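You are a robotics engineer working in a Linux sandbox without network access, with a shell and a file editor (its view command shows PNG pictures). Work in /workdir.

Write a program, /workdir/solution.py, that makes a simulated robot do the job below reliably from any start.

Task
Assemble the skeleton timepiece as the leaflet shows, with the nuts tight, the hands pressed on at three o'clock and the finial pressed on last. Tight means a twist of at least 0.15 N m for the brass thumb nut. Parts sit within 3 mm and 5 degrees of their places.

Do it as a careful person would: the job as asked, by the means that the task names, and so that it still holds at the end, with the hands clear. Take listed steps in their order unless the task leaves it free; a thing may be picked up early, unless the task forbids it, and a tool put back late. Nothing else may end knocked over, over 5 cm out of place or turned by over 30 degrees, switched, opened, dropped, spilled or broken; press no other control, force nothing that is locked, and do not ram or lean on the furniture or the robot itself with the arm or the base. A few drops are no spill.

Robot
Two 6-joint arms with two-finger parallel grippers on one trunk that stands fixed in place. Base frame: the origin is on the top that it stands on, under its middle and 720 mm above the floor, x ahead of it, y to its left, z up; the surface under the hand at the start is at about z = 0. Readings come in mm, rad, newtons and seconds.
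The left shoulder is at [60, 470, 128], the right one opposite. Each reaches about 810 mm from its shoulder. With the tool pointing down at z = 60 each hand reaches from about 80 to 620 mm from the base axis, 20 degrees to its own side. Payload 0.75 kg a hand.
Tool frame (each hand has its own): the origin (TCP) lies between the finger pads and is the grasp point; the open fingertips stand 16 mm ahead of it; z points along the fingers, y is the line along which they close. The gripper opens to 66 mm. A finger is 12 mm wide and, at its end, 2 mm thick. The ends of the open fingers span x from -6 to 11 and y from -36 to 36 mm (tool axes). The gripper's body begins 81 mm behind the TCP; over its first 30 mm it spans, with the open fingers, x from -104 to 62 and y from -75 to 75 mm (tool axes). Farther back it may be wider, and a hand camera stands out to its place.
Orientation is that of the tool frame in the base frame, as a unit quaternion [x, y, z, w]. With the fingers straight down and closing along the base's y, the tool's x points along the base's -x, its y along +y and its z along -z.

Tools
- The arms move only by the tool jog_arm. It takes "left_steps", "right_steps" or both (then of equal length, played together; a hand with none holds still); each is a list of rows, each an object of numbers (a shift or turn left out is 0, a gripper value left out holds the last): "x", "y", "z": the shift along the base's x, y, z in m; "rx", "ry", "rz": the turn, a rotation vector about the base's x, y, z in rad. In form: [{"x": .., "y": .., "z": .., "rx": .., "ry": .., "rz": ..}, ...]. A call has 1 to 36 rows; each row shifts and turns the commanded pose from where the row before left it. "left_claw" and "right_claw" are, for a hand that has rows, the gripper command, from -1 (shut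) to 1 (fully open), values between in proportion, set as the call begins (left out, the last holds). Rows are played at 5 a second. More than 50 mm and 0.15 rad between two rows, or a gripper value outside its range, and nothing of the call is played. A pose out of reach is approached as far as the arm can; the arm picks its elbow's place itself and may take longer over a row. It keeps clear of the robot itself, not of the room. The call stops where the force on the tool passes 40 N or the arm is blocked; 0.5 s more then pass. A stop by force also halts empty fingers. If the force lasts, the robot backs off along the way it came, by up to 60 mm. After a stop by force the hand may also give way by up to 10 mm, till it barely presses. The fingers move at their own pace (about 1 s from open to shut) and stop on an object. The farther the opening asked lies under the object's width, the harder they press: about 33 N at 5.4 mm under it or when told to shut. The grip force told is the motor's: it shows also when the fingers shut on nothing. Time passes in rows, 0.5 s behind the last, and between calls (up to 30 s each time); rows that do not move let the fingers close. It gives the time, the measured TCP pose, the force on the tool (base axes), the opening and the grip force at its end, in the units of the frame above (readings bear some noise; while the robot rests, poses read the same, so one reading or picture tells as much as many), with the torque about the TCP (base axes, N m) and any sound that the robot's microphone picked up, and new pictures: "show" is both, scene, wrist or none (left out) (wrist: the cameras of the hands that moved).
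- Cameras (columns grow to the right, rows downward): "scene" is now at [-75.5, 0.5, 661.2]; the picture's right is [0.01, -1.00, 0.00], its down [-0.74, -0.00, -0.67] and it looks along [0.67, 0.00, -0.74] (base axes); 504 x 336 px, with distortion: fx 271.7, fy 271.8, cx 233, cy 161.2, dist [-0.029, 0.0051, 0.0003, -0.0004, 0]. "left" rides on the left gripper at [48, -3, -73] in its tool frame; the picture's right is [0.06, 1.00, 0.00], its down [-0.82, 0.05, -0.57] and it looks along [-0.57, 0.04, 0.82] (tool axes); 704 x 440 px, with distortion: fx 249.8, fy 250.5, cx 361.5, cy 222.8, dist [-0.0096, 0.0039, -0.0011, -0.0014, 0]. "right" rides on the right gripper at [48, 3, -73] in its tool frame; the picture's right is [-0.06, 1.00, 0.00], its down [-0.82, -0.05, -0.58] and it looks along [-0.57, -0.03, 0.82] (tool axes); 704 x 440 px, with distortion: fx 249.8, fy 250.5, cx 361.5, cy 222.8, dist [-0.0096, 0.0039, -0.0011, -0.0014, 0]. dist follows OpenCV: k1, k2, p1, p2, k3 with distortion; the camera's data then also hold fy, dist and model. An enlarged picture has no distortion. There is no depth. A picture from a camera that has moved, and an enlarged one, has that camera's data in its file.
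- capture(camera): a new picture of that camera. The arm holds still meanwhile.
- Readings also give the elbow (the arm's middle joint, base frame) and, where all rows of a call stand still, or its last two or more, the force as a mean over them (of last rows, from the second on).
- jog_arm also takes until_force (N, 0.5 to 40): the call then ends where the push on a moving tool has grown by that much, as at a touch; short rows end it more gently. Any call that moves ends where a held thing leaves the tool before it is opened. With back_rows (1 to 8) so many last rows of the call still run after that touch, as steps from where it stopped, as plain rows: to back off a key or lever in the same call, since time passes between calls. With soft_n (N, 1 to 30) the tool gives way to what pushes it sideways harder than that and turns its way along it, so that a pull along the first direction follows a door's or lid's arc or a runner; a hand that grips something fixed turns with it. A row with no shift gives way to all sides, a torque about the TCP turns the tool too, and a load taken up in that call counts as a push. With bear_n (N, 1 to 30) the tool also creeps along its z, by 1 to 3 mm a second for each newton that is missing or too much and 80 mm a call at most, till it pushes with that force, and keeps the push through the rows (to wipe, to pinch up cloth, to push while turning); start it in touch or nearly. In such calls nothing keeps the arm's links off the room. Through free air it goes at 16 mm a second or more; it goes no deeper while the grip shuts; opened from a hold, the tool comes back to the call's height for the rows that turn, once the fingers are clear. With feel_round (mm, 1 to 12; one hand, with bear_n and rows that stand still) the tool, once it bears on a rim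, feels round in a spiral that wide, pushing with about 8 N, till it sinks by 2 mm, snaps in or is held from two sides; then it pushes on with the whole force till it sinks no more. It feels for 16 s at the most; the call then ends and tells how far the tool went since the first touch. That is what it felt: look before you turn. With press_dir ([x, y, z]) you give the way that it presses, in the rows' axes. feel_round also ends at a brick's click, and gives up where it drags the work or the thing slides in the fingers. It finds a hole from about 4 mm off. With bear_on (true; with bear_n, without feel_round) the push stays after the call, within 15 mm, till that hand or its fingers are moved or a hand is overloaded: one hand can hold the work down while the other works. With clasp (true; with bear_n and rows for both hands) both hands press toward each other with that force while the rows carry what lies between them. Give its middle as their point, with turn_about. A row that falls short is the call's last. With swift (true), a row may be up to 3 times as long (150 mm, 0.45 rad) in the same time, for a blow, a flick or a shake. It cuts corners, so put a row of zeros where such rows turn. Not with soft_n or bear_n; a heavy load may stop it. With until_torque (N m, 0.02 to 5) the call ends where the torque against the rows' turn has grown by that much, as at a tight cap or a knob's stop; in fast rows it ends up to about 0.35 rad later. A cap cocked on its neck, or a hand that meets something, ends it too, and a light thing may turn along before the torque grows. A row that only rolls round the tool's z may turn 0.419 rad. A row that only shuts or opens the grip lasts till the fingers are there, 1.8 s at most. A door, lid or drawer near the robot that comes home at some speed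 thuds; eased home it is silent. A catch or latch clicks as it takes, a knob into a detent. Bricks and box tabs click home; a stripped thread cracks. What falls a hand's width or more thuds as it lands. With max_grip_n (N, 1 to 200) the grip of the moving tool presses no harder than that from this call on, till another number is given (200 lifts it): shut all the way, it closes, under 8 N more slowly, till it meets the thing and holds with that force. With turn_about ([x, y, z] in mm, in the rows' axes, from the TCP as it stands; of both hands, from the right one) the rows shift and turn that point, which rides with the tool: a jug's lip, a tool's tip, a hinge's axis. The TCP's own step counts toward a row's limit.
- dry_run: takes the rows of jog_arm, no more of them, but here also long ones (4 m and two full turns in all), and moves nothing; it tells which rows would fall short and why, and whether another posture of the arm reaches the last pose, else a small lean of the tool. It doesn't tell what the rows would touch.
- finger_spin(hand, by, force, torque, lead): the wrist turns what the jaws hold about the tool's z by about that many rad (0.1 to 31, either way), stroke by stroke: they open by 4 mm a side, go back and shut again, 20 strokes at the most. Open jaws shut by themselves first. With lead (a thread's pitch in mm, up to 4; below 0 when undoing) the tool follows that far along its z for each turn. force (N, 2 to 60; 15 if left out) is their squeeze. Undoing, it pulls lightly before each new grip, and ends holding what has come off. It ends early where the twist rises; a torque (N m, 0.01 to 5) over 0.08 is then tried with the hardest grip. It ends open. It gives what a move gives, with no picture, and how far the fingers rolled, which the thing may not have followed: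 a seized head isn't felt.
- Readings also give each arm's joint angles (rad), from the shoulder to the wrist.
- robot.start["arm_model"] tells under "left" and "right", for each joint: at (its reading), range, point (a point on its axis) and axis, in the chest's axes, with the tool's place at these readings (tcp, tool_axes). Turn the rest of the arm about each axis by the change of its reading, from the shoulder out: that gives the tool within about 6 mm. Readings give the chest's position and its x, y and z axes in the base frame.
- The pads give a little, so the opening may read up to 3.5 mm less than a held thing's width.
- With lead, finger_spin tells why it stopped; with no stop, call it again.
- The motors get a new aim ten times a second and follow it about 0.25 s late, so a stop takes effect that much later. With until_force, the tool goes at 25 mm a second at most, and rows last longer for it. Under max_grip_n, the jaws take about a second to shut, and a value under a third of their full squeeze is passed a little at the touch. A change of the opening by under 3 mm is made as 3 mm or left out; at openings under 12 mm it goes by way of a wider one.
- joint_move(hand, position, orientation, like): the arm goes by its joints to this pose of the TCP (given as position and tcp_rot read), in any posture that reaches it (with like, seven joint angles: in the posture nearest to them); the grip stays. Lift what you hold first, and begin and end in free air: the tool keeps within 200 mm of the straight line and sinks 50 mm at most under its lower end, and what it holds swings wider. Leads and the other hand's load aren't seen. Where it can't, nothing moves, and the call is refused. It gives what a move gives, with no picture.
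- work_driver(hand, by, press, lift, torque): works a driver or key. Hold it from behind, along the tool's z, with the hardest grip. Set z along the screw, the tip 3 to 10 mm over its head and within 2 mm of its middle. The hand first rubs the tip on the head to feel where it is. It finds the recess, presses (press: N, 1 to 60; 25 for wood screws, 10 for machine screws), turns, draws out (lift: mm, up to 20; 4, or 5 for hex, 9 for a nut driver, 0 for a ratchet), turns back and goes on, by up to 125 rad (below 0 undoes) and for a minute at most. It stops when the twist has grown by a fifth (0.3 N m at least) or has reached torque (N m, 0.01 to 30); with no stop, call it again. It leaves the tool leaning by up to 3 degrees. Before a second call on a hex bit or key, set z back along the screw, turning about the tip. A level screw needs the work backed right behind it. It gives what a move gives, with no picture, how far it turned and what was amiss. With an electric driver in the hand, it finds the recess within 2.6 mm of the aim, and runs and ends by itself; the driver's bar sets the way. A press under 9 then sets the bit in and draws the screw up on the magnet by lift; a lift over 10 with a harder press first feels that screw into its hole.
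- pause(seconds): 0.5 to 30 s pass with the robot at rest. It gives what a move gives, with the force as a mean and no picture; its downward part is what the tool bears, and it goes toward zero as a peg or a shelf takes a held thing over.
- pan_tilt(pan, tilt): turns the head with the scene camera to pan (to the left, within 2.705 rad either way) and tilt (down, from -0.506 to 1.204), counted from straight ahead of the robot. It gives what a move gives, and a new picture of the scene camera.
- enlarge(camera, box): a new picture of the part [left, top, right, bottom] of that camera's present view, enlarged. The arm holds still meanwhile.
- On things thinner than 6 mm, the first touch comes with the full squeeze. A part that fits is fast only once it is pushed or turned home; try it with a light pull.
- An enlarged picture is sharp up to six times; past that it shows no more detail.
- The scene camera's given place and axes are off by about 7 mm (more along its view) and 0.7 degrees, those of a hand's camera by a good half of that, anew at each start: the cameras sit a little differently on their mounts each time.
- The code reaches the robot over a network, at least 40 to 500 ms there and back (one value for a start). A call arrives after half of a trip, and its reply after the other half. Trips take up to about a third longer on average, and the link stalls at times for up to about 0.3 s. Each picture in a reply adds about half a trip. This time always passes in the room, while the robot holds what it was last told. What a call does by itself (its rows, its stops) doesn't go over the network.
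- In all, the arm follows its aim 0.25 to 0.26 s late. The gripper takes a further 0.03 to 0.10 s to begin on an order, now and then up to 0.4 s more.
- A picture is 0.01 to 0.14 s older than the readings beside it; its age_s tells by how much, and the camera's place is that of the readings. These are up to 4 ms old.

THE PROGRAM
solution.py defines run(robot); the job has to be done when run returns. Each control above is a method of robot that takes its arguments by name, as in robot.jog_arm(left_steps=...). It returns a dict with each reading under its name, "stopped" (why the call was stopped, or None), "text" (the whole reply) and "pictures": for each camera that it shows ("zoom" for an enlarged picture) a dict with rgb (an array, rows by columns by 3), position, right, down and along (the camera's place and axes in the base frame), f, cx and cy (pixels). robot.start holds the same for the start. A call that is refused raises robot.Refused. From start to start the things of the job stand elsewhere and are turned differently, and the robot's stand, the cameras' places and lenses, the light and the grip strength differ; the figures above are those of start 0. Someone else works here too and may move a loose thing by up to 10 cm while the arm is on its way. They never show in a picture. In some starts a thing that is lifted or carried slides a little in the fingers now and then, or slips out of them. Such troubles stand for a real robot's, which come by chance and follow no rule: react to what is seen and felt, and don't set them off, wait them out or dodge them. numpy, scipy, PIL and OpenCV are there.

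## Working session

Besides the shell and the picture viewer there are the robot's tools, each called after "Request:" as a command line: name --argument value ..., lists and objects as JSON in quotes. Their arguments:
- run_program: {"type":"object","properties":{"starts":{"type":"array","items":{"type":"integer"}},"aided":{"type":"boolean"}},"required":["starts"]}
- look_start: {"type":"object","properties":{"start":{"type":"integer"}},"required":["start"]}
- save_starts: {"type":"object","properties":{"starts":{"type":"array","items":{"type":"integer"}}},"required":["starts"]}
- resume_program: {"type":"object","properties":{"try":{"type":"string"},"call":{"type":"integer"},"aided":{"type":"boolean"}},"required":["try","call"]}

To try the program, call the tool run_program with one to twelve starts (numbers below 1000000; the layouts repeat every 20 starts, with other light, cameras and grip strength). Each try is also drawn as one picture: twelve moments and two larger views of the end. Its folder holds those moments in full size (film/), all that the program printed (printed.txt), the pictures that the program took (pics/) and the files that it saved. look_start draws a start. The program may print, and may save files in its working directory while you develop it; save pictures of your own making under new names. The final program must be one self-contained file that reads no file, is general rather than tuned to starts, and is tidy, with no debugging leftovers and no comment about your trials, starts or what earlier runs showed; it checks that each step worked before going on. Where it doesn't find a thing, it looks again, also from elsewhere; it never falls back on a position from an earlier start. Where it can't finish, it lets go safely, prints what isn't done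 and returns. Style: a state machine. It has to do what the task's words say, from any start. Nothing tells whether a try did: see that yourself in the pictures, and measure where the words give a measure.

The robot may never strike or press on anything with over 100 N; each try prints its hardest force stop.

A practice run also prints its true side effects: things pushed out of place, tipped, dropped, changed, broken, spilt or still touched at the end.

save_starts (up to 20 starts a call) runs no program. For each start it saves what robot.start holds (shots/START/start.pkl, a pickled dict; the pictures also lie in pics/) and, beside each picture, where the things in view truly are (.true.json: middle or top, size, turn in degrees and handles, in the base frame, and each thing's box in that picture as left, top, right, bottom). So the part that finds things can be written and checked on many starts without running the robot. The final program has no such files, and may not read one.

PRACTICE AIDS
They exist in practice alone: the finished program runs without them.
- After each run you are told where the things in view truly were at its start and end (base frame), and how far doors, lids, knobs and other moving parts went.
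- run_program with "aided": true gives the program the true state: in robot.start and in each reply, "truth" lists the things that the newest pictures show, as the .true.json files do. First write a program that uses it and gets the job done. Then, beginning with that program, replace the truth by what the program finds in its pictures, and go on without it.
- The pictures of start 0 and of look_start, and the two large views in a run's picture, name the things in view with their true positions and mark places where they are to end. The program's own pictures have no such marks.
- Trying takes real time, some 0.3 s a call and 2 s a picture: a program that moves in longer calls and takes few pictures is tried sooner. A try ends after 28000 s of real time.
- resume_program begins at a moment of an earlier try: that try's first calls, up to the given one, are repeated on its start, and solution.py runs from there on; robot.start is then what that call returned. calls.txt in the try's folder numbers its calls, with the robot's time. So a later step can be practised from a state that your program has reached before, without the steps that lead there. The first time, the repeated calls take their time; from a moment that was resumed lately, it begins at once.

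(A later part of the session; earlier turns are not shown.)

Request:
run_program --starts '[20,23,25,26,27,28,29,31]' --aided true

```text
start 20: the program ran to its end; ended at 1814 s after 1369 calls; force stops 0; side effects: none; picture: runs/042_start20/film.png
truly, at the start (base frame, mm): mainspring barrel middle [544.0, 378.0, 29.0], turned -170.0 degrees; center wheel middle [367.0, 378.0, 32.0], turned -173.0 degrees; third wheel middle [466.0, 286.0, 32.0], turned 130.0 degrees; fourth wheel middle [447.0, 178.0, 32.0], turned 26.0 degrees; escape wheel middle [366.0, 255.0, 32.0], turned -90.0 degrees; pallet anchor middle [331.0, 197.0, 32.0], turned -90.0 degrees; brass pillar middle [306.0, 335.0, 33.0], turned -90.0 degrees; brass pillar middle [221.0, 150.0, 33.0], turned 66.0 degrees; bridge bar middle [281.0, 0.0, 24.0], turned -90.0 degrees; clock face middle [404.0, -383.0, 17.0], turned -66.0 degrees; bell stem middle [379.0, -190.0, 35.0], turned -122.0 degrees; steel bell middle [481.0, -270.0, 20.0], turned -90.0 degrees; brass thumb nut middle [257.0, -182.0, 17.0], turned 125.0 degrees; brass thumb nut middle [326.0, -260.0, 17.0], turned -90.0 degrees; brass thumb nut middle [316.0, -375.0, 17.0], turned 177.0 degrees; short hour pointer middle [506.0, -158.0, 15.0], turned 28.0 degrees
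truly, at the end (base frame, mm): mainspring barrel middle [395.0, 77.0, 58.0], turned 122.0 degrees; center wheel middle [396.0, 39.0, 58.0], turned 144.0 degrees; third wheel middle [396.0, 6.0, 58.0], turned 67.0 degrees; fourth wheel middle [396.0, -25.0, 58.0], turned 53.0 degrees; escape wheel middle [397.0, -51.0, 58.0], turned -125.0 degrees; pallet anchor middle [397.0, -73.0, 58.0], turned -90.0 degrees; brass pillar middle [397.0, -104.0, 58.0], turned -31.0 degrees; brass pillar middle [395.0, 120.0, 58.0], turned -148.0 degrees; bridge bar middle [395.0, 8.0, 85.0], turned -90.0 degrees; clock face middle [396.0, 40.0, 91.0], turned -90.0 degrees; bell stem middle [456.0, -49.0, 61.0], turned -120.0 degrees; steel bell middle [457.0, -48.0, 78.0], turned -68.0 degrees; brass thumb nut middle [395.0, 119.0, 95.0], turned 93.0 degrees; brass thumb nut middle [456.0, -48.0, 94.0], turned -168.0 degrees; brass thumb nut middle [397.0, -105.0, 95.0], turned -137.0 degrees; short hour pointer middle [396.0, 34.0, 104.0], turned -90.0 degrees
#633 step 12, screw: the fingers slipped on the nut
#773 step 13, screw: the fingers slipped on the nut
#855 step 14, screw: the fingers were stopped on their way down
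#989 step 14, screw: the fingers slipped on the nut
#1053 step 14, screw: the fingers slipped on the nut
#1369 not done: the brass thumb nut is fast, but sits badly, the hour hand is fast, but sits badly
#1369 calls 1369 robot time 1813.9 wall 6028 cpu 195

start 23: the program ran to its end; ended at 1667 s after 1165 calls; force stops 0; side effects: none; picture: runs/042_start23/film.png
truly, at the start (base frame, mm): mainspring barrel middle [521.0, 343.0, 32.0], turned 81.0 degrees; center wheel middle [361.0, 331.0, 32.0], turned -102.0 degrees; third wheel middle [440.0, 265.0, 32.0], turned -180.0 degrees; fourth wheel middle [468.0, 183.0, 32.0], turned 139.0 degrees; escape wheel middle [234.0, 163.0, 32.0], turned -163.0 degrees; pallet anchor middle [346.0, 191.0, 32.0], turned 37.0 degrees; brass pillar middle [306.0, 335.0, 33.0], turned -90.0 degrees; brass pillar middle [211.0, 112.0, 33.0], turned 12.0 degrees; bridge bar middle [281.0, 0.0, 24.0], turned -90.0 degrees; clock face middle [412.0, -378.0, 18.0], turned 155.0 degrees; bell stem middle [448.0, -209.0, 35.0], turned 77.0 degrees; steel bell middle [481.0, -270.0, 20.0], turned -90.0 degrees; brass thumb nut middle [326.0, -190.0, 17.0], turned -90.0 degrees; brass thumb nut middle [326.0, -260.0, 17.0], turned -90.0 degrees; brass thumb nut middle [316.0, -330.0, 17.0], turned -90.0 degrees; short hour pointer middle [366.0, -209.0, 15.0], turned 63.0 degrees
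truly, at the end (base frame, mm): mainspring barrel middle [396.0, 75.0, 58.0], turned 31.0 degrees; center wheel middle [397.0, 38.0, 58.0], turned 3.0 degrees; third wheel middle [397.0, 4.0, 58.0], turned -69.0 degrees; fourth wheel middle [396.0, -27.0, 58.0], turned 141.0 degrees; pallet anchor middle [397.0, -74.0, 58.0], turned -90.0 degrees; brass pillar middle [397.0, 118.0, 58.0], turned 12.0 degrees; bridge bar middle [397.0, 5.0, 85.0], turned -90.0 degrees; clock face middle [397.0, 39.0, 91.0], turned -91.0 degrees; steel bell middle [456.0, -51.0, 78.0], turned -67.0 degrees; brass thumb nut middle [396.0, 118.0, 95.0], turned -146.0 degrees; brass thumb nut middle [457.0, -50.0, 94.0], turned -152.0 degrees; short hour pointer middle [397.0, 33.0, 104.0], turned -90.0 degrees; long minute pointer middle [406.0, 38.0, 114.0], turned -89.0 degrees; brass finial middle [396.0, 38.0, 126.0], turned 143.0 degrees; timepiece leaflet middle [640.0, -285.0, 133.0], turned -90.0 degrees
#168 step 2, pick: stopped in row 6 (left hand): the held thing left the tool; the commanded pose is now the measured one
#188 step 2, pick: stopped in row 6 (left hand): the held thing left the tool; the commanded pose is now the measured one
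#1165 calls 1165 robot time 1667.2 wall 5481 cpu 173

start 25: the program ran to its end; ended at 1859 s after 1411 calls; force stops 0; side effects: ck tip is still touched; picture: runs/042_start25/film.png
truly, at the start (base frame, mm): mainspring barrel middle [472.0, 402.0, 29.0], turned 45.0 degrees; center wheel middle [370.0, 335.0, 32.0], turned 22.0 degrees; third wheel middle [476.0, 250.0, 32.0], turned -90.0 degrees; fourth wheel middle [411.0, 190.0, 32.0], turned -90.0 degrees; escape wheel middle [240.0, 120.0, 32.0], turned -7.0 degrees; pallet anchor middle [482.0, 174.0, 32.0], turned -171.0 degrees; brass pillar middle [302.0, 422.0, 8.0], turned -178.0 degrees; brass pillar middle [332.0, 272.0, 33.0], turned -4.0 degrees; bridge bar middle [281.0, 0.0, 24.0], turned -90.0 degrees; clock face middle [396.0, -330.0, 23.0], turned -90.0 degrees; bell stem middle [373.0, -176.0, 35.0], turned 16.0 degrees; steel bell middle [477.0, -311.0, 20.0], turned -134.0 degrees; brass thumb nut middle [254.0, -153.0, 17.0], turned -57.0 degrees; brass thumb nut middle [328.0, -297.0, 17.0], turned -161.0 degrees; brass thumb nut middle [334.0, -362.0, 17.0], turned 84.0 degrees; short hour pointer middle [337.0, -199.0, 15.0], turned -24.0 degrees
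truly, at the end (base frame, mm): mainspring barrel middle [398.0, 73.0, 58.0], turned -80.0 degrees; center wheel middle [398.0, 36.0, 58.0], turned -10.0 degrees; third wheel middle [399.0, 2.0, 58.0], turned -156.0 degrees; fourth wheel middle [399.0, -28.0, 58.0], turned 137.0 degrees; brass pillar middle [397.0, 116.0, 58.0], turned 101.0 degrees; bridge bar middle [399.0, 5.0, 85.0], turned -89.0 degrees; clock face middle [398.0, 36.0, 91.0], turned -93.0 degrees; bell stem middle [460.0, -50.0, 61.0], turned 24.0 degrees; steel bell middle [460.0, -50.0, 78.0], turned -83.0 degrees; brass thumb nut middle [396.0, 116.0, 95.0], turned -86.0 degrees; brass thumb nut middle [460.0, -51.0, 94.0], turned 179.0 degrees; short hour pointer middle [398.0, 31.0, 104.0], turned -89.0 degrees; long minute pointer middle [408.0, 36.0, 114.0], turned -88.0 degrees; brass finial middle [398.0, 35.0, 127.0], turned 154.0 degrees; timepiece back plate middle [421.0, -2.0, 68.0], turned -89.0 degrees; clock job board middle [366.0, 0.0, 12.0], turned -90.0 degrees
#521 step 10, insert: the part is not seen in the fingers
#525 step 10, relay: the part is not seen in the fingers
#529 step 10, relay: the part is not seen in the fingers
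#533 step 10, relay: the part is not seen in the fingers
#537 step 10, relay: the part is not seen in the fingers
#541 step 10, relay: the part is not seen in the fingers
#859 step 13, screw: the fingers slipped on the nut
#920 step 13, screw: the fingers slipped on the nut
#1411 time limit
#1411 calls 1411 robot time 1858.8 wall 6605 cpu 229

start 26: the program ran to its end; ended at 1914 s after 1321 calls; force stops 0; side effects: none; picture: runs/042_start26/film.png
truly, at the start (base frame, mm): mainspring barrel middle [530.0, 326.0, 32.0], turned 106.0 degrees; center wheel middle [371.0, 242.0, 32.0], turned -146.0 degrees; third wheel middle [476.0, 250.0, 32.0], turned -90.0 degrees; fourth wheel middle [487.0, 189.0, 32.0], turned 16.0 degrees; pallet anchor middle [358.0, 170.0, 32.0], turned 93.0 degrees; brass pillar middle [306.0, 335.0, 33.0], turned -90.0 degrees; brass pillar middle [296.0, 265.0, 33.0], turned -90.0 degrees; bridge bar middle [281.0, 0.0, 24.0], turned -90.0 degrees; clock face middle [415.0, -375.0, 18.0], turned 98.0 degrees; bell stem middle [465.0, -164.0, 35.0], turned 21.0 degrees; steel bell middle [481.0, -270.0, 20.0], turned -90.0 degrees; brass thumb nut middle [319.0, -144.0, 17.0], turned 10.0 degrees; brass thumb nut middle [326.0, -260.0, 17.0], turned -90.0 degrees; brass thumb nut middle [316.0, -330.0, 17.0], turned -90.0 degrees; timepiece back plate middle [418.0, 0.0, 68.0], turned -90.0 degrees; clock job board middle [366.0, 0.0, 12.0], turned -90.0 degrees
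truly, at the end (base frame, mm): mainspring barrel middle [395.0, 74.0, 58.0], turned -12.0 degrees; center wheel middle [395.0, 38.0, 58.0], turned -158.0 degrees; third wheel middle [395.0, 4.0, 58.0], turned -158.0 degrees; fourth wheel middle [395.0, -26.0, 58.0], turned 54.0 degrees; escape wheel middle [396.0, -54.0, 58.0], turned 56.0 degrees; pallet anchor middle [396.0, -74.0, 58.0], turned -90.0 degrees; brass pillar middle [395.0, 118.0, 58.0], turned 11.0 degrees; brass pillar middle [396.0, -106.0, 58.0], turned -32.0 degrees; bridge bar middle [396.0, 6.0, 85.0], turned -90.0 degrees; clock face middle [395.0, 37.0, 91.0], turned -89.0 degrees; bell stem middle [455.0, -51.0, 61.0], turned 28.0 degrees; steel bell middle [455.0, -51.0, 78.0], turned -79.0 degrees; brass thumb nut middle [395.0, 117.0, 95.0], turned -54.0 degrees; brass thumb nut middle [456.0, -50.0, 94.0], turned 134.0 degrees; short hour pointer middle [395.0, 32.0, 104.0], turned -89.0 degrees; long minute pointer middle [405.0, 37.0, 114.0], turned -90.0 degrees
#711 step 12, screw: the fingers slipped on the nut
#905 step 14, screw: the fingers did not close on the part
#1321 calls 1321 robot time 1913.5 wall 6153 cpu 221

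start 27: the program ran to its end; ended at 2003 s after 1305 calls; force stops 1, the hardest at 40 N; side effects: ck minute is still touched; picture: runs/042_start27/film.png
truly, at the start (base frame, mm): mainspring barrel middle [493.0, 383.0, 32.0], turned -44.0 degrees; center wheel middle [386.0, 335.0, 32.0], turned -90.0 degrees; third wheel middle [476.0, 250.0, 32.0], turned -90.0 degrees; fourth wheel middle [389.0, 172.0, 32.0], turned 75.0 degrees; pallet anchor middle [331.0, 197.0, 32.0], turned -90.0 degrees; brass pillar middle [328.0, 331.0, 33.0], turned 8.0 degrees; brass pillar middle [280.0, 162.0, 33.0], turned 60.0 degrees; bridge bar middle [281.0, 0.0, 24.0], turned -90.0 degrees; clock face middle [391.0, -239.0, 18.0], turned -69.0 degrees; bell stem middle [473.0, -219.0, 35.0], turned -22.0 degrees; steel bell middle [481.0, -270.0, 20.0], turned -90.0 degrees; brass thumb nut middle [232.0, -145.0, 17.0], turned 130.0 degrees; brass thumb nut middle [326.0, -260.0, 17.0], turned -90.0 degrees; brass thumb nut middle [316.0, -330.0, 17.0], turned -90.0 degrees; short hour pointer middle [499.0, -176.0, 15.0], turned 91.0 degrees; long minute pointer middle [428.0, -217.0, 15.0], turned -31.0 degrees
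truly, at the end (base frame, mm): mainspring barrel middle [400.0, 77.0, 58.0], turned -100.0 degrees; center wheel middle [402.0, 41.0, 58.0], turned -120.0 degrees; third wheel middle [404.0, 7.0, 58.0], turned -154.0 degrees; fourth wheel middle [405.0, -23.0, 58.0], turned 174.0 degrees; escape wheel middle [408.0, -49.0, 58.0], turned 20.0 degrees; pallet anchor middle [408.0, -70.0, 58.0], turned -86.0 degrees; brass pillar middle [397.0, 121.0, 58.0], turned 105.0 degrees; brass pillar middle [411.0, -103.0, 58.0], turned 135.0 degrees; bridge bar middle [403.0, 10.0, 85.0], turned -87.0 degrees; clock face middle [401.0, 41.0, 91.0], turned -86.0 degrees; bell stem middle [467.0, -43.0, 61.0], turned -10.0 degrees; steel bell middle [466.0, -43.0, 78.0], turned -75.0 degrees; brass thumb nut middle [397.0, 121.0, 95.0], turned 97.0 degrees; brass thumb nut middle [467.0, -43.0, 94.0], turned -109.0 degrees; brass thumb nut middle [411.0, -103.0, 95.0], turned -45.0 degrees; short hour pointer middle [402.0, 36.0, 104.0], turned -86.0 degrees
#235 step 4, pick: stopped in row 6 (left hand): the held thing left the tool; the commanded pose is now the measured one
#811 step 13, screw: the fingers slipped on the nut
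#1022 step 14, screw: the fingers slipped on the nut
#1095 step 14, screw: the fingers slipped on the nut
#1305 time limit
#1305 calls 1305 robot time 2003.3 wall 6613 cpu 169

start 28: the program ran to its end; ended at 2097 s after 1550 calls; force stops 2, the hardest at 40 N; side effects: ck hour is still touched; picture: runs/042_start28/film.png
truly, at the start (base frame, mm): mainspring barrel middle [487.0, 378.0, 32.0], turned 28.0 degrees; center wheel middle [370.0, 342.0, 32.0], turned 43.0 degrees; third wheel middle [476.0, 250.0, 32.0], turned -90.0 degrees; fourth wheel middle [411.0, 190.0, 32.0], turned -90.0 degrees; escape wheel middle [343.0, 244.0, 32.0], turned 119.0 degrees; pallet anchor middle [341.0, 171.0, 32.0], turned -98.0 degrees; brass pillar middle [223.0, 423.0, 8.0], turned 4.0 degrees; bridge bar middle [281.0, 0.0, 24.0], turned -90.0 degrees; clock face middle [421.0, -248.0, 18.0], turned -1.0 degrees; bell stem middle [479.0, -211.0, 35.0], turned 0.0 degrees; brass thumb nut middle [310.0, -155.0, 17.0], turned 176.0 degrees; brass thumb nut middle [332.0, -271.0, 17.0], turned 56.0 degrees; brass thumb nut middle [316.0, -330.0, 17.0], turned -90.0 degrees; short hour pointer middle [342.0, -192.0, 15.0], turned 45.0 degrees; timepiece back plate middle [418.0, 0.0, 68.0], turned -90.0 degrees; clock job board middle [366.0, 0.0, 12.0], turned -90.0 degrees
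truly, at the end (base frame, mm): mainspring barrel middle [403.0, 76.0, 58.0], turned -39.0 degrees; center wheel middle [404.0, 40.0, 58.0], turned 26.0 degrees; third wheel middle [406.0, 6.0, 58.0], turned -155.0 degrees; fourth wheel middle [407.0, -25.0, 58.0], turned -72.0 degrees; escape wheel middle [409.0, -51.0, 58.0], turned 104.0 degrees; pallet anchor middle [409.0, -72.0, 58.0], turned -88.0 degrees; brass pillar middle [410.0, -104.0, 58.0], turned -175.0 degrees; brass pillar middle [402.0, 120.0, 58.0], turned -32.0 degrees; bridge bar middle [405.0, 8.0, 85.0], turned -88.0 degrees; clock face middle [404.0, 40.0, 91.0], turned -88.0 degrees; bell stem middle [469.0, -46.0, 61.0], turned 19.0 degrees; steel bell middle [468.0, -46.0, 78.0], turned 122.0 degrees; brass thumb nut middle [402.0, 119.0, 95.0], turned 138.0 degrees; brass thumb nut middle [410.0, -104.0, 95.0], turned 95.0 degrees; brass thumb nut middle [468.0, -46.0, 94.0], turned -141.0 degrees; short hour pointer middle [404.0, 32.0, 131.0], turned -88.0 degrees
#689 step 12, screw: the fingers slipped on the nut
#743 step 12, screw: the fingers slipped on the nut
#797 step 12, screw: the fingers slipped on the nut
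#852 step 12, screw: the fingers slipped on the nut
#910 step 12, screw: the fingers slipped on the nut
#1250 step 14, screw: the fingers were stopped on their way down
#1302 step 14, screw: stopped in row 1 (right hand): the held thing left the tool; the commanded pose is now the measured one
#1352 step 14, screw: stopped in row 2 (right hand): the held thing left the tool; the commanded pose is now the measured one
#1401 step 14, screw: the fingers slipped on the nut
#1550 time limit
#1550 calls 1550 robot time 2096.5 wall 6602 cpu 226

start 29: the program ran to its end; ended at 1009 s after 830 calls; force stops 0; side effects: none; picture: runs/042_start29/film.png
truly, at the start (base frame, mm): mainspring barrel middle [459.0, 387.0, 32.0], turned 35.0 degrees; center wheel middle [370.0, 318.0, 32.0], turned 5.0 degrees; third wheel middle [452.0, 260.0, 32.0], turned -48.0 degrees; fourth wheel middle [411.0, 190.0, 32.0], turned -90.0 degrees; pallet anchor middle [356.0, 216.0, 32.0], turned -107.0 degrees; brass pillar middle [319.0, 378.0, 33.0], turned -122.0 degrees; brass pillar middle [320.0, 123.0, 33.0], turned -9.0 degrees; bridge bar middle [281.0, 0.0, 24.0], turned -90.0 degrees; clock face middle [375.0, -313.0, 20.0], turned -1.0 degrees; bell stem middle [439.0, -193.0, 35.0], turned 145.0 degrees; steel bell middle [439.0, -402.0, 17.0], turned 9.0 degrees; brass thumb nut middle [326.0, -190.0, 17.0], turned -90.0 degrees; brass thumb nut middle [326.0, -260.0, 17.0], turned -90.0 degrees; brass thumb nut middle [316.0, -330.0, 17.0], turned -90.0 degrees; short hour pointer middle [336.0, -157.0, 15.0], turned -172.0 degrees; long minute pointer middle [401.0, -236.0, 15.0], turned -131.0 degrees
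truly, at the end (base frame, mm): mainspring barrel middle [396.0, 74.0, 58.0], turned -27.0 degrees; center wheel middle [396.0, 38.0, 58.0], turned -23.0 degrees; third wheel middle [396.0, 5.0, 58.0], turned -112.0 degrees; fourth wheel middle [396.0, -26.0, 58.0], turned 134.0 degrees; escape wheel middle [396.0, -54.0, 58.0], turned -123.0 degrees; pallet anchor middle [396.0, -73.0, 58.0], turned -90.0 degrees; brass pillar middle [396.0, 119.0, 59.0], turned -32.0 degrees; brass pillar middle [397.0, -106.0, 59.0], turned 74.0 degrees; bridge bar middle [394.0, 3.0, 122.0], turned 91.0 degrees; clock face middle [375.0, -313.0, 20.0], turned -1.0 degrees; bell stem middle [456.0, -50.0, 61.0], turned 157.0 degrees; steel bell middle [455.0, -50.0, 78.0], turned 112.0 degrees; brass thumb nut middle [326.0, -190.0, 17.0], turned -90.0 degrees; brass thumb nut middle [326.0, -260.0, 17.0], turned -90.0 degrees; brass thumb nut middle [316.0, -330.0, 17.0], turned -90.0 degrees; short hour pointer middle [336.0, -157.0, 15.0], turned -172.0 degrees
#546 step 11, seat: the part is not seen in the fingers
#581 step 11, check: the part is not seen on its post
#830 not done: bridge bar, brass thumb nut, brass thumb nut, brass thumb nut, clock face, hour hand, minute hand, finial
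#830 calls 830 robot time 1009.1 wall 2478 cpu 134

start 31: the program ran to its end; ended at 584 s after 486 calls; force stops 0; side effects: none; picture: runs/042_start31/film.png
truly, at the start (base frame, mm): mainspring barrel middle [393.0, 257.0, 33.0], turned -133.0 degrees; center wheel middle [362.0, 350.0, 22.0], turned -142.0 degrees; third wheel middle [511.0, 325.0, 32.0], turned -1.0 degrees; fourth wheel middle [489.0, 131.0, 32.0], turned -47.0 degrees; escape wheel middle [203.0, -6.0, 32.0], turned -134.0 degrees; pallet anchor middle [360.0, 157.0, 32.0], turned 69.0 degrees; brass pillar middle [248.0, 365.0, 8.0], turned -172.0 degrees; brass pillar middle [247.0, 124.0, 33.0], turned -106.0 degrees; bridge bar middle [281.0, -50.0, 24.0], turned -90.0 degrees; clock face middle [388.0, -278.0, 17.0], turned -105.0 degrees; bell stem middle [519.0, -261.0, 35.0], turned 37.0 degrees; steel bell middle [481.0, -320.0, 20.0], turned -90.0 degrees; brass thumb nut middle [309.0, -225.0, 17.0], turned -8.0 degrees; brass thumb nut middle [328.0, -333.0, 17.0], turned 3.0 degrees; brass thumb nut middle [316.0, -380.0, 17.0], turned -90.0 degrees; short hour pointer middle [461.0, -229.0, 15.0], turned -39.0 degrees
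truly, at the end (base frame, mm): mainspring barrel middle [395.0, 25.0, 58.0], turned -79.0 degrees; center wheel middle [396.0, -12.0, 58.0], turned -167.0 degrees; third wheel middle [396.0, -47.0, 58.0], turned 89.0 degrees; fourth wheel middle [395.0, -76.0, 58.0], turned 6.0 degrees; escape wheel middle [395.0, -103.0, 58.0], turned -149.0 degrees; pallet anchor middle [396.0, -123.0, 58.0], turned -90.0 degrees; brass pillar middle [248.0, 365.0, 8.0], turned -172.0 degrees; brass pillar middle [257.0, 120.0, 18.0], turned -90.0 degrees; bridge bar middle [281.0, -50.0, 24.0], turned -90.0 degrees; clock face middle [388.0, -278.0, 17.0], turned -105.0 degrees; bell stem middle [456.0, -100.0, 61.0], turned -14.0 degrees; steel bell middle [481.0, -320.0, 20.0], turned -90.0 degrees; brass thumb nut middle [309.0, -225.0, 17.0], turned -8.0 degrees; brass thumb nut middle [328.0, -333.0, 17.0], turned 3.0 degrees; brass thumb nut middle [316.0, -380.0, 17.0], turned -90.0 degrees; short hour pointer middle [461.0, -229.0, 15.0], turned -39.0 degrees
#153 step 1, pick: stopped in row 6 (left hand): the held thing left the tool; the commanded pose is now the measured one
#437 step 8, pick: the part is not seen in the fingers
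#441 step 8, relay: the part is not seen in the fingers
#445 step 8, relay: the part is not seen in the fingers
#449 step 8, relay: the part is not seen in the fingers
#453 step 8, relay: the part is not seen in the fingers
#457 step 8, relay: the part is not seen in the fingers
#461 step 8, relay: the part is not seen in the fingers
#465 step 8, relay: the part is not seen in the fingers
#469 step 8, relay: the part is not seen in the fingers
#473 step 8, relay: the part is not seen in the fingers
#477 step 8, relay: the part is not seen in the fingers
#481 step 8, relay: the part is not seen in the fingers
#486 not done: brass pillar, brass pillar, steel bell, bridge bar, brass thumb nut, brass thumb nut, brass thumb nut, clock face, hour hand, minute hand, finial
#486 calls 486 robot time 583.6 wall 1508 cpu 77
```

```bash
cd /workdir; for s in 20 23; do echo == $s; grep -E "wring|strokes|slipped|== brass thumb|check.*nut|stopped" runs/042_start$s/trace.txt | cut -c1-190; done
```

```text
== 20
#519 == brass thumb nut left final cost 5.45 pitch 30 h 9.67 from [253.3 -181.1 16.5] 0 to [393.9 119.6 89. ] 0
#557 strokes left 0.00 27
#602 !! stopped jog_arm stopped in row 3 (left hand): the torque grew by the amount asked; the commanded pose is now the measured one
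#602 wring -0.19 turned [0. 0. 0.] [0.1 -0.1 -0.1] 20.50 [([396.0, 118.0, 97.0], 120.0, 0)]
#603 wring 0.02 turned [0.1 -0.1 -1.2] [3.1 -3.4 1.8] 20.50 [([396.0, 118.0, 97.0], 118.0, 0)]
#604 wring 0.03 turned [0. -0.1 -3. ] [5.9 -5.2 3.7] 20.50 [([396.0, 118.0, 97.0], 117.0, 0)]
#605 wring 0.00 turned [-0.1 -0.2 -4.9] [4.7 -4.2 2.5] 20.50 [([396.0, 118.0, 97.0], 115.0, 0)]
#606 wring 0.03 turned [-0.2 -0.1 -6.7] [2.4 -2.8 0.2] 20.50 [([396.0, 118.0, 97.0], 113.0, 0)]
#607 wring 0.05 turned [-0.2 -0.1 -7.6] [-2.7 2.8 -3.5] 20.50 [([396.0, 118.0, 97.0], 112.0, 0)]
#608 wring 0.01 turned [-0.1 -0.1 -9.7] [4.8 -4.6 2.7] 20.50 [([396.0, 118.0, 97.0], 110.0, 0)]
#609 wring 0.09 turned [-0.1 -0.1 -11.4] [-5.2 5.2 -4.8] 20.50 [([396.0, 118.0, 97.0], 108.0, 0)]
#610 wring 0.03 turned [-0.4 -0. -13.1] [3.1 -2.7 1. ] 20.50 [([396.0, 118.0, 97.0], 106.0, 0)]
#611 wring 0.08 turned [-0.3 -0.1 -14.5] [-1. 0.9 -3. ] 20.50 [([396.0, 118.0, 97.0], 105.0, 0)]
#612 wring 0.08 turned [-0.3 -0. -16.6] [-3.7 3.6 -5.5] 20.50 [([396.0, 118.0, 97.0], 103.0, 0)]
#613 wring 0.07 turned [-0.5 0. -18.4] [-3.5 3.5 -5. ] 20.50 [([396.0, 118.0, 97.0], 101.0, 0)]
#633 !! stopped jog_arm stopped in row 13 (left hand): the held thing left the tool; the commanded pose is now the measured one
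#633 !! step 12, screw: the fingers slipped on the nut
#652 strokes left 0.00 27
#663 wring -0.10 turned [0. 0. 0.] [-0.6 -1. 0.6] 21.70 [([395.0, 119.0, 95.0], 93.0, 0)]
#664 wring 0.25 turned [-0. 0. -1.3] [-3.3 1.5 -0.7] 21.70 [([395.0, 119.0, 95.0], 93.0, 0)]
#665 wring 0.26 turned [-0. 0.1 -1.9] [-2.4 1.5 -0.4] 21.70 [([395.0, 119.0, 95.0], 92.0, 0)]
#670 == brass thumb nut right final cost 1.54 pitch 0 h 7.33 from [311.2 -373.2 16.5] 0 to [387.2 -105.3 89. ] 0
#708 strokes right 0.00 26
#773 !! stopped jog_arm stopped in row 24 (right hand): the held thing left the tool; the commanded pose is now the measured one
#773 !! step 13, screw: the fingers slipped on the nut
#794 strokes right 0.00 26
#803 wring -0.08 turned [0. 0. 0.] [-2.2 -3.6 2.3] 21.40 [([397.0, -105.0, 95.0], -136.0, 0)]
#804 wring 0.29 turned [-0.2 0.2 -1.2] [-6.7 -9.8 0.3] 21.40 [([397.0, -105.0, 95.0], -136.0, 0)]
#805 wring 0.23 turned [-0.2 0.1 -1.8] [-1.2 -3.4 3.4] 21.40 [([397.0, -105.0, 95.0], -137.0, 0)]
#810 == brass thumb nut right final cost 1.72 pitch 10 h 7.33 from [321.1 -259.3 16.5] 0 to [451.6 -47.5 89. ] 0
#843 strokes right 20.00 13
#855 !! step 14, screw: the fingers were stopped on their way down
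#870 strokes right 20.00 13
#989 !! stopped jog_arm stopped in row 23 (right hand): the held thing left the tool; the commanded pose is now the measured one
#989 !! step 14, screw: the fingers slipped on the nut
#1005 strokes right 20.00 13
#1021 !! stopped jog_arm stopped in row 3 (right hand): the torque grew by the amount asked; the commanded pose is now the measured one
#1021 wring -0.32 turned [0. 0. 0.] [-12.1 -9.8 0.1] 22.00 [([457.0, -48.0, 94.0], -111.0, 0)]
#1022 wring 0.03 turned [-0.1 0.1 -0.7] [14.3 11.3 2.5] 22.00 [([457.0, -48.0, 94.0], -111.0, 0)]
#1023 wring 0.09 turned [0.2 0. -2.6] [14.1 10.6 2.5] 22.00 [([457.0, -48.0, 94.0], -111.0, 0)]
#1024 wring 0.04 turned [0.2 0.2 -4. ] [14.5 11. 2.4] 22.00 [([457.0, -48.0, 94.0], -111.0, 0)]
#1025 wring 0.07 turned [0.5 0.1 -6. ] [13.9 11.2 2.6] 21.70 [([457.0, -48.0, 94.0], -111.0, 0)]
#1026 wring -0.04 turned [0.2 -0. -7.8] [13.3 11.2 2.2] 21.70 [([457.0, -48.0, 94.0], -111.0, 0)]
#1027 wring -0.00 turned [0.1 -0.2 -9.6] [10.5 8. 1.3] 21.70 [([457.0, -48.0, 94.0], -111.0, 0)]
#1028 wring 0.01 turned [0.1 0. -11.1] [13.4 10.5 1.5] 21.40 [([457.0, -48.0, 94.0], -111.0, 0)]
#1029 wring -0.13 turned [0.1 -0.4 -13.2] [11.8 10.1 0.8] 21.40 [([457.0, -48.0, 94.0], -111.0, 0)]
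#1030 wring -0.02 turned [-0.1 -0.1 -14.8] [12.6 10. 1. ] 21.10 [([457.0, -48.0, 94.0], -111.0, 0)]
#1031 wring -0.07 turned [0.2 -0.3 -16.4] [12.6 10.6 1.2] 21.10 [([457.0, -48.0, 94.0], -111.0, 0)]
#1032 wring -0.14 turned [0.1 -0.3 -18.2] [13. 11.8 1.9] 20.80 [([457.0, -48.0, 94.0], -111.0, 0)]
#1042 !! stopped jog_arm stopped in row 13 (right hand): the torque grew by the amount asked; the commanded pose is now the measured one
#1042 wring -0.27 turned [0. 0. 0.] [-2.8 -3.9 0.3] 20.50 [([456.0, -49.0, 94.0], -112.0, 0)]
#1043 wring 0.04 turned [0.1 0.1 -1.5] [-2.9 -5.2 -0.3] 20.50 [([456.0, -49.0, 94.0], -112.0, 0)]
#1044 wring 0.05 turned [-0. -0.2 -3.1] [-5.6 -7.4 0.9] 20.50 [([456.0, -49.0, 94.0], -112.0, 0)]
#1045 wring 0.08 turned [-0.1 -0.2 -5. ] [-5.7 -7.4 0.6] 20.50 [([456.0, -49.0, 94.0], -112.0, 0)]
#1046 wring 0.03 turned [-0.2 -0.3 -6.4] [-7. -8.7 0.5] 20.50 [([456.0, -49.0, 94.0], -112.0, 0)]
#1047 wring -0.00 turned [-0.2 -0.4 -8.3] [-0.2 -0.6 3.2] 20.50 [([456.0, -49.0, 94.0], -112.0, 0)]
#1048 wring 0.07 turned [-0.3 -0.2 -9.6] [-7.1 -9.8 0.6] 20.50 [([456.0, -49.0, 94.0], -112.0, 0)]
#1049 wring 0.03 turned [-0.3 -0.5 -11.9] [-2.5 -3.9 1.3] 20.50 [([456.0, -49.0, 94.0], -112.0, 0)]
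#1050 wring 0.04 turned [-0. -0.5 -13.4] [-0.8 -2.5 2. ] 20.50 [([456.0, -49.0, 94.0], -112.0, 0)]
#1051 wring -0.12 turned [0. -0.6 -15.1] [-1.7 -3.2 1.5] 20.10 [([456.0, -49.0, 94.0], -112.0, 0)]
#1052 wring -0.21 turned [0.2 -0.8 -17.2] [-5.7 -7.4 0. ] 19.80 [([456.0, -49.0, 94.0], -112.0, 0)]
#1053 !! step 14, screw: the fingers slipped on the nut
#1054 !! stopped jog_arm stopped in row 2 (right hand): the held thing left the tool; the commanded pose is now the measured one
#1070 strokes right 20.00 13
#1122 !! stopped jog_arm stopped in row 9 (right hand): the torque grew by the amount asked; the commanded pose is now the measured one
#1122 wring -0.18 turned [0. 0. 0.] [-7.6 -6.3 -0.3] 21.70 [([456.0, -49.0, 94.0], -112.0, 0)]
#1123 wring 0.24 turned [-0. 0. -0.8] [10.8 9.6 2. ] 21.70 [([456.0, -49.0, 94.0], -112.0, 0)]
#1124 wring 0.18 turned [-0. 0.1 -1.5] [10.9 10.4 1.6] 21.70 [([456.0, -49.0, 94.0], -112.0, 0)]
#1125 wring 0.21 turned [-0. 0.1 -2.1] [11.2 9.6 1.5] 21.70 [([456.0, -49.0, 94.0], -112.0, 0)]
#1126 wring 0.21 turned [0.1 0.1 -2.8] [10.9 9.4 0.6] 21.70 [([456.0, -49.0, 94.0], -112.0, 0)]
#1127 wring 0.18 turned [-0.1 0.3 -3.5] [11.3 10.2 1. ] 22.00 [([456.0, -49.0, 94.0], -113.0, 0)]
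#1128 wring 0.13 turned [0.2 -0.1 -4.2] [11.4 9.8 2. ] 22.00 [([456.0, -49.0, 94.0], -113.0, 0)]
#1129 wring 0.14 turned [0.1 -0.1 -5.8] [11.4 10.7 1.4] 22.00 [([456.0, -49.0, 94.0], -113.0, 0)]
#1130 wring 0.15 turned [0.1 -0. -7.8] [11.4 10.1 0.6] 22.00 [([456.0, -49.0, 94.0], -113.0, 0)]
#1131 wring 0.10 turned [-0.3 -0.2 -9.8] [8.3 8.2 -1. ] 22.00 [([456.0, -49.0, 94.0], -113.0, 0)]
#1132 wring 0.05 turned [-0.1 -0.2 -11.4] [10.5 9.4 1.7] 22.00 [([456.0, -49.0, 94.0], -113.0, 0)]
#1133 wring 0.08 turned [-0.1 -0.1 -12.9] [9.6 9.5 -0.2] 22.00 [([456.0, -49.0, 94.0], -113.0, 0)]
#1134 wring 0.09 turned [0.1 -0.2 -14.8] [8.9 8. -0.2] 22.00 [([456.0, -49.0, 94.0], -113.0, 0)]
#1135 wring 0.08 turned [-0.2 -0.3 -16.4] [8.5 7.9 -0.4] 21.70 [([456.0, -49.0, 94.0], -113.0, 0)]
#1136 wring 0.04 turned [-0.2 -0. -18.4] [7.9 8.9 0.2] 21.70 [([456.0, -49.0, 94.0], -113.0, 0)]
#1146 !! stopped jog_arm stopped in row 3 (right hand): the torque grew by the amount asked; the commanded pose is now the measured one
#1146 wring -0.25 turned [0. 0. 0.] [-11.7 -9.9 -0.5] 22.00 [([456.0, -49.0, 94.0], -113.0, 0)]
#1147 wring 0.22 turned [0.1 0. -0.9] [14.8 11.6 2. ] 22.00 [([456.0, -49.0, 94.0], -113.0, 0)]
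#1148 wring 0.21 turned [0. 0.1 -1.5] [14.4 11.7 1.6] 22.00 [([456.0, -49.0, 94.0], -113.0, 0)]
#1149 wring 0.20 turned [0.1 0.2 -2. ] [14.6 11. 3.1] 22.00 [([456.0, -49.0, 94.0], -113.0, 0)]
#1150 wring 0.20 turned [0.2 0.2 -2.7] [13.6 11.5 4. ] 22.00 [([456.0, -49.0, 94.0], -113.0, 0)]
#1151 wring 0.11 turned [-0.1 0.2 -3.5] [13.5 12.3 3.3] 22.00 [([456.0, -49.0, 94.0], -113.0, 0)]
#1152 wring 0.14 turned [0.4 -0. -5.5] [13.6 11.6 2.4] 22.00 [([456.0, -49.0, 94.0], -113.0, 0)]
#1153 wring 0.13 turned [0.1 -0. -7.3] [14. 12.4 2.8] 22.00 [([456.0, -49.0, 94.0], -113.0, 0)]
#1154 wring 0.17 turned [0.1 0.2 -8.8] [8.5 7.8 1. ] 21.70 [([456.0, -49.0, 94.0], -113.0, 0)]
#1155 wring 0.15 turned [0.1 0. -10.9] [9.7 8.4 1.1] 21.70 [([456.0, -49.0, 94.0], -113.0, 0)]
#1156 wring 0.08 turned [0.1 0.3 -12.3] [13.8 11.3 1.1] 21.70 [([456.0, -49.0, 94.0], -113.0, 0)]
#1157 wring 0.05 turned [0. -0.1 -14.1] [13. 11. 2.6] 21.40 [([456.0, -49.0, 94.0], -113.0, 0)]
#1158 wring 0.03 turned [-0.1 -0.1 -16. ] [11.8 9.3 0.5] 21.40 [([456.0, -49.0, 94.0], -113.0, 0)]
#1159 wring 0.02 turned [0.1 -0.2 -18.1] [8.1 6.2 -0.1] 21.10 [([456.0, -49.0, 94.0], -113.0, 0)]
#1160 wring 0.01 turned [-0.2 -0.1 -19.6] [12.2 10.2 1.1] 21.10 [([456.0, -49.0, 94.0], -113.0, 0)]
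#1170 wring 0.27 turned [0. 0. 0.] [-10.8 -18.7 -2.8] 21.70 [([456.0, -49.0, 94.0], -168.0, 0)]
#1171 wring 0.25 turned [-0.2 0.2 -0.8] [-12.2 -20.1 -3.1] 21.70 [([456.0, -49.0, 94.0], -168.0, 0)]
== 23
#168 !! stopped jog_arm stopped in row 6 (left hand): the held thing left the tool; the commanded pose is now the measured one
#168 !! step 2, pick: stopped in row 6 (left hand): the held thing left the tool; the commanded pose is now the measured one
#188 !! stopped jog_arm stopped in row 6 (left hand): the held thing left the tool; the commanded pose is now the measured one
#188 !! step 2, pick: stopped in row 6 (left hand): the held thing left the tool; the commanded pose is now the measured one
#564 == brass thumb nut right final cost 6.45 pitch 40 h 9.67 from [330.3 -189.4 16.5] 0 to [402.3 118.6 89. ] 0
#601 strokes left 0.00 26
#666 !! stopped jog_arm stopped in row 10 (left hand): the torque grew by the amount asked; the commanded pose is now the measured one
#666 wring -0.29 turned [0. 0. 0.] [-0.7 1.4 0.3] 20.70 [([396.0, 118.0, 95.0], -146.0, 0)]
#667 wring 0.27 turned [-0.2 0. -0.5] [0.3 -1.4 2.2] 20.70 [([396.0, 118.0, 95.0], -146.0, 0)]
#668 wring 0.30 turned [-0.2 0. -1.4] [0.9 -2.6 1.8] 20.70 [([396.0, 118.0, 95.0], -146.0, 0)]
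#673 == brass thumb nut right final cost 1.53 pitch 0 h 7.33 from [329.6 -259.4 16.5] 0 to [401. -105.4 89. ] 0
#707 strokes right 0.00 27
#764 !! stopped jog_arm stopped in row 12 (right hand): the torque grew by the amount asked; the commanded pose is now the measured one
#764 wring -0.24 turned [0. 0. 0.] [0. -0.2 0.3] 20.70 [([396.0, -106.0, 95.0], -78.0, 0)]
#765 wring 0.32 turned [-0. 0. -0.6] [3.1 3.2 1.6] 20.70 [([396.0, -106.0, 95.0], -78.0, 0)]
#766 wring 0.34 turned [-0. 0. -1.2] [4.1 3.4 2.4] 20.70 [([396.0, -106.0, 95.0], -79.0, 0)]
#771 == brass thumb nut right final cost 1.88 pitch 10 h 7.33 from [319.4 -329.5 16.5] 0 to [461.3 -49.7 89. ] 0
#806 strokes right 20.00 12
#948 wring 0.29 turned [0. 0. 0.] [-9.8 -16. 0.1] 21.80 [([457.0, -50.0, 94.0], -152.0, 0)]
#949 wring 0.29 turned [0. 0. -1.] [-9.4 -16.8 0.2] 21.80 [([457.0, -50.0, 94.0], -152.0, 0)]
```

```bash
cd /workdir; for s in 20 23; do echo == $s; awk '/strokes right 20/{f=1} f' runs/042_start$s/trace.txt | grep -E "stroke |strokes|!!|check" | head -42 | cut -c1-170; done
```

```text
== 20
#843 strokes right 20.00 13
#855 !! step 14, screw: the fingers were stopped on their way down
#869 check 1.06 [1.2 -1.7 3.1] [-0.2 0.7 0. ] [([457.0, -48.0, 100.0], -90.0, 0)]
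#870 strokes right 20.00 13
#882 stroke 7.47 True twist 0.13 [-6.6 -12.8 -1.6] miss [-1.1 -0.2 -5.1] 21.10 [([457.0, -48.0, 100.0], 136.0, 0)]
#888 stroke 7.38 True twist 0.06 [-8.9 -14. -2.2] miss [0.4 -0.6 0.2] 21.10 [([457.0, -48.0, 100.0], 1.0, 0)]
#894 stroke 7.03 True twist 0.09 [-7.8 -13.8 0.7] miss [0.3 -0.7 3. ] 20.80 [([457.0, -48.0, 99.0], -134.0, 0)]
#900 stroke 6.73 True twist 0.10 [-8.5 -14.6 -0.4] miss [0.7 -0.3 1.3] 20.80 [([457.0, -48.0, 99.0], 90.0, 0)]
#906 stroke 6.24 True twist 0.06 [-7.1 -13.3 -1. ] miss [-0.3 -1. -2.4] 21.10 [([457.0, -48.0, 99.0], -44.0, 0)]
#913 stroke 5.78 True twist 0.09 [-8.1 -13. -2.3] miss [0.4 -0.8 -0.9] 21.10 [([457.0, -48.0, 98.0], -180.0, 0)]
#922 stroke 5.39 True twist 0.06 [-7.2 -12.6 -4.2] miss [0.1 -0.8 -3.2] 21.10 [([457.0, -48.0, 98.0], 46.0, 0)]
#928 stroke 4.87 True twist 0.09 [-8.6 -13.5 -5.3] miss [0.4 -0.8 -1.1] 20.80 [([457.0, -48.0, 97.0], -90.0, 0)]
#934 stroke 4.98 True twist 0.09 [-8.4 -13.4 0. ] miss [0.5 -0.7 3.3] 21.10 [([457.0, -48.0, 97.0], 135.0, 0)]
#943 stroke 4.63 True twist 0.10 [-7.6 -13.9 -4.6] miss [0.1 -0.6 -4.2] 21.10 [([457.0, -48.0, 97.0], 1.0, 0)]
#949 stroke 3.88 True twist 0.06 [-7.1 -14.2 -4.8] miss [0.5 -0.6 -1.4] 20.80 [([457.0, -48.0, 96.0], -134.0, 0)]
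#956 stroke 3.49 True twist 0.09 [-7.1 -13.1 -1.9] miss [0.4 -0.5 -1.3] 21.10 [([457.0, -48.0, 96.0], 90.0, 0)]
#963 stroke 3.08 True twist 0.09 [-10.4 -15.4 -2.5] miss [0.2 -0.6 -5.4] 21.10 [([457.0, -48.0, 96.0], -44.0, 0)]
#969 stroke 2.63 True twist 0.11 [-5.4 -10.5 -3.1] miss [1. -0.6 -1.2] 21.10 [([457.0, -48.0, 95.0], -179.0, 0)]
#975 stroke 2.20 True twist 0.11 [-8.8 -13.8 -1.8] miss [0.3 -0.3 -1.2] 20.80 [([457.0, -48.0, 95.0], 45.0, 0)]
#981 stroke 1.87 True twist 0.20 [-8.4 -14.2 -4.6] miss [0.8 -0.6 -1.7] 21.10 [([457.0, -48.0, 94.0], -87.0, 0)]
#989 !! stopped jog_arm stopped in row 23 (right hand): the held thing left the tool; the commanded pose is now the measured one
#989 stroke 1.49 False twist -0.02 [-2.6 -3.1 -1.1] miss [0. 0. 0.] 0.00 [([457.0, -48.0, 94.0], -111.0, 0)]
#989 !! step 14, screw: the fingers slipped on the nut
#1004 check 1.01 [1. -1.1 -2.8] [-0.1 0.7 0. ] [([457.0, -48.0, 94.0], -111.0, 0)]
#1005 strokes right 20.00 13
#1021 !! stopped jog_arm stopped in row 3 (right hand): the torque grew by the amount asked; the commanded pose is now the measured one
#1021 stroke 1.39 False twist -0.20 [-12.1 -9.8 0.1] miss [0. 0. 0.] 22.00 [([457.0, -48.0, 94.0], -111.0, 0)]
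#1042 !! stopped jog_arm stopped in row 13 (right hand): the torque grew by the amount asked; the commanded pose is now the measured one
#1042 stroke 1.97 False twist -0.16 [-2.8 -3.9 0.3] miss [0. 0. 0.] 20.50 [([456.0, -49.0, 94.0], -112.0, 0)]
#1053 !! step 14, screw: the fingers slipped on the nut
#1054 !! stopped jog_arm stopped in row 2 (right hand): the held thing left the tool; the commanded pose is now the measured one
#1069 check 0.99 [0.8 -1.1 -2.7] [0.1 0.5 0. ] [([456.0, -49.0, 94.0], -112.0, 0)]
#1070 strokes right 20.00 13
#1080 stroke 3.26 True twist 0.14 [-8.8 -13.4 -2.3] miss [0.3 -1.2 -0.7] 22.60 [([456.0, -49.0, 94.0], -112.0, 0)]
#1086 stroke 2.40 True twist 0.16 [-10.2 -15.1 -0.1] miss [0.4 -0.8 -0. ] 22.60 [([456.0, -49.0, 94.0], -112.0, 0)]
#1094 stroke 1.99 True twist 0.13 [-9.1 -15.2 0.8] miss [0.8 -1. -1.4] 22.60 [([456.0, -49.0, 94.0], -112.0, 0)]
#1101 stroke 1.95 True twist 0.13 [-9.6 -15.8 0.3] miss [3.7 -1.7 -2.6] 22.60 [([456.0, -49.0, 94.0], -112.0, 0)]
#1107 stroke 2.07 True twist 0.15 [-8.8 -14.2 0. ] miss [-0.9 -0.2 0.6] 22.60 [([456.0, -49.0, 94.0], -112.0, 0)]
#1113 stroke 2.16 True twist 0.14 [-7.9 -14.2 1.2] miss [2.4 -1.6 1.1] 22.60 [([456.0, -49.0, 94.0], -112.0, 0)]
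#1122 !! stopped jog_arm stopped in row 9 (right hand): the torque grew by the amount asked; the commanded pose is now the measured one
#1122 stroke 2.08 False twist -0.11 [-7.6 -6.3 -0.3] miss [0. 0. 0.] 21.70 [([456.0, -49.0, 94.0], -112.0, 0)]
#1146 !! stopped jog_arm stopped in row 3 (right hand): the torque grew by the amount asked; the commanded pose is now the measured one
== 23
#806 strokes right 20.00 12
#819 stroke 5.24 True twist 0.09 [-8.3 -14.7 0. ] miss [-1.3 0.3 2.3] 22.60 [([456.0, -50.0, 100.0], 165.0, 0)]
#827 stroke 5.09 True twist 0.11 [-9.8 -14.4 -3.2] miss [-0.8 0. -3.1] 21.10 [([456.0, -50.0, 100.0], 56.0, 0)]
#835 stroke 4.82 True twist 0.10 [-8.8 -14.1 -1.3] miss [-1. 0. -0.] 21.10 [([456.0, -50.0, 100.0], -78.0, 0)]
#841 stroke 4.39 True twist 0.07 [-10. -15.4 -2.1] miss [-0.2 0.1 0.3] 21.80 [([456.0, -50.0, 99.0], 153.0, 0)]
#849 stroke 3.95 True twist 0.13 [-10.5 -14.9 -0.3] miss [-2.4 0.4 1.6] 22.20 [([456.0, -50.0, 99.0], 28.0, 0)]
#856 stroke 3.64 True twist 0.11 [-11.7 -16. -0.4] miss [-1.9 0.4 0. ] 21.10 [([456.0, -50.0, 99.0], -78.0, 0)]
#862 stroke 3.63 True twist 0.08 [-10.2 -15.6 -0.9] miss [-0.4 -0.1 0.8] 21.80 [([456.0, -50.0, 98.0], 153.0, 0)]
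#868 stroke 3.05 True twist 0.11 [-8.1 -14.8 0.5] miss [2.4 -0.5 0.8] 21.10 [([456.0, -50.0, 98.0], 55.0, 0)]
#875 stroke 2.82 True twist 0.10 [-9.6 -13.3 -1.4] miss [-1.8 0.3 1.6] 21.80 [([456.0, -50.0, 98.0], -71.0, 0)]
#881 stroke 2.62 True twist 0.12 [-7.6 -13.2 0.2] miss [2.7 -0.5 0.2] 22.20 [([456.0, -50.0, 97.0], 179.0, 0)]
#887 stroke 1.97 True twist 0.13 [-9. -15.4 -1.2] miss [1.4 -0.6 1.1] 21.10 [([456.0, -50.0, 97.0], 56.0, 0)]
#893 stroke 1.88 True twist 0.11 [-8.9 -13.2 -1.1] miss [-0.3 -0.1 -0.1] 21.80 [([456.0, -50.0, 97.0], -69.0, 0)]
#901 stroke 1.43 False twist 0.10 [-10.8 -15.3 1.1] miss [-2.3 0.5 2.4] 21.80 [([456.0, -50.0, 96.0], 166.0, 0)]
#910 stroke 1.06 False twist 0.04 [-10.8 -16. -3.5] miss [-0. -0.2 0.7] 20.70 [([456.0, -50.0, 96.0], 54.0, 0)]
#918 stroke 0.72 False twist 0.07 [-13. -17.7 -0.4] miss [-1.8 0.4 1. ] 20.70 [([457.0, -50.0, 96.0], -77.0, 0)]
#927 stroke 0.41 False twist 0.08 [-9.8 -14.5 0.4] miss [-2.5 0.2 3. ] 21.40 [([457.0, -50.0, 95.0], 157.0, 0)]
#933 stroke 0.11 False twist 0.07 [-11.2 -16.8 -2.5] miss [-1.1 0.2 -0.9] 21.80 [([457.0, -50.0, 95.0], 33.0, 0)]
#939 stroke -0.25 False twist 0.11 [-10.7 -14.9 0.8] miss [-0. -0.2 3. ] 20.70 [([457.0, -50.0, 95.0], -80.0, 0)]
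#948 stroke -0.62 False twist 0.35 [-9.8 -16. 0.1] miss [0.1 -0.1 2.2] 21.80 [([457.0, -50.0, 94.0], -152.0, 0)]
#953 check 0.83 [-1.5 1.7 -4. ] [0.4 0.1 -0. ] [([457.0, -50.0, 94.0], -152.0, 0)]
#991 check 0.83 [0.8 2.1 -1.8] [-0.1 0.5 -1.4] [([397.0, 39.0, 91.0], -91.0, 0)]
#1045 check 0.75 [-1.6 0.2 8.9] [0.3 -0.1 0.1] [([396.0, 33.0, 115.0], -90.0, 1)]
#1048 check 0.73 [-1.6 0.2 3.3] [0.5 0.1 0.3] [([396.0, 33.0, 109.0], -90.0, 1)]
#1057 check 0.80 [-2.1 1. -3.1] [-0.6 -0.4 -0.1] [([396.0, 32.0, 104.0], -90.0, 0)]
#1111 check 0.73 [-1.1 0.1 7.9] [0.3 0.3 -0.2] [([406.0, 39.0, 124.0], -89.0, 2)]
#1114 check 0.81 [-1.3 -0.1 -0. ] [-0.1 0.2 0.2] [([406.0, 39.0, 116.0], -89.0, 2)]
#1119 check 0.88 [-1.1 -0.5 -2.3] [1.2 0.7 0.9] [([406.0, 38.0, 114.0], -89.0, 0)]
#1159 check 0.85 [1.6 0.2 -2. ] [-0. 0.4 -0.1] [([396.0, 38.0, 126.0], 143.0, 0)]
#1165 !! calls 1165 robot time 1667.20 wall 5481 cpu 173
```

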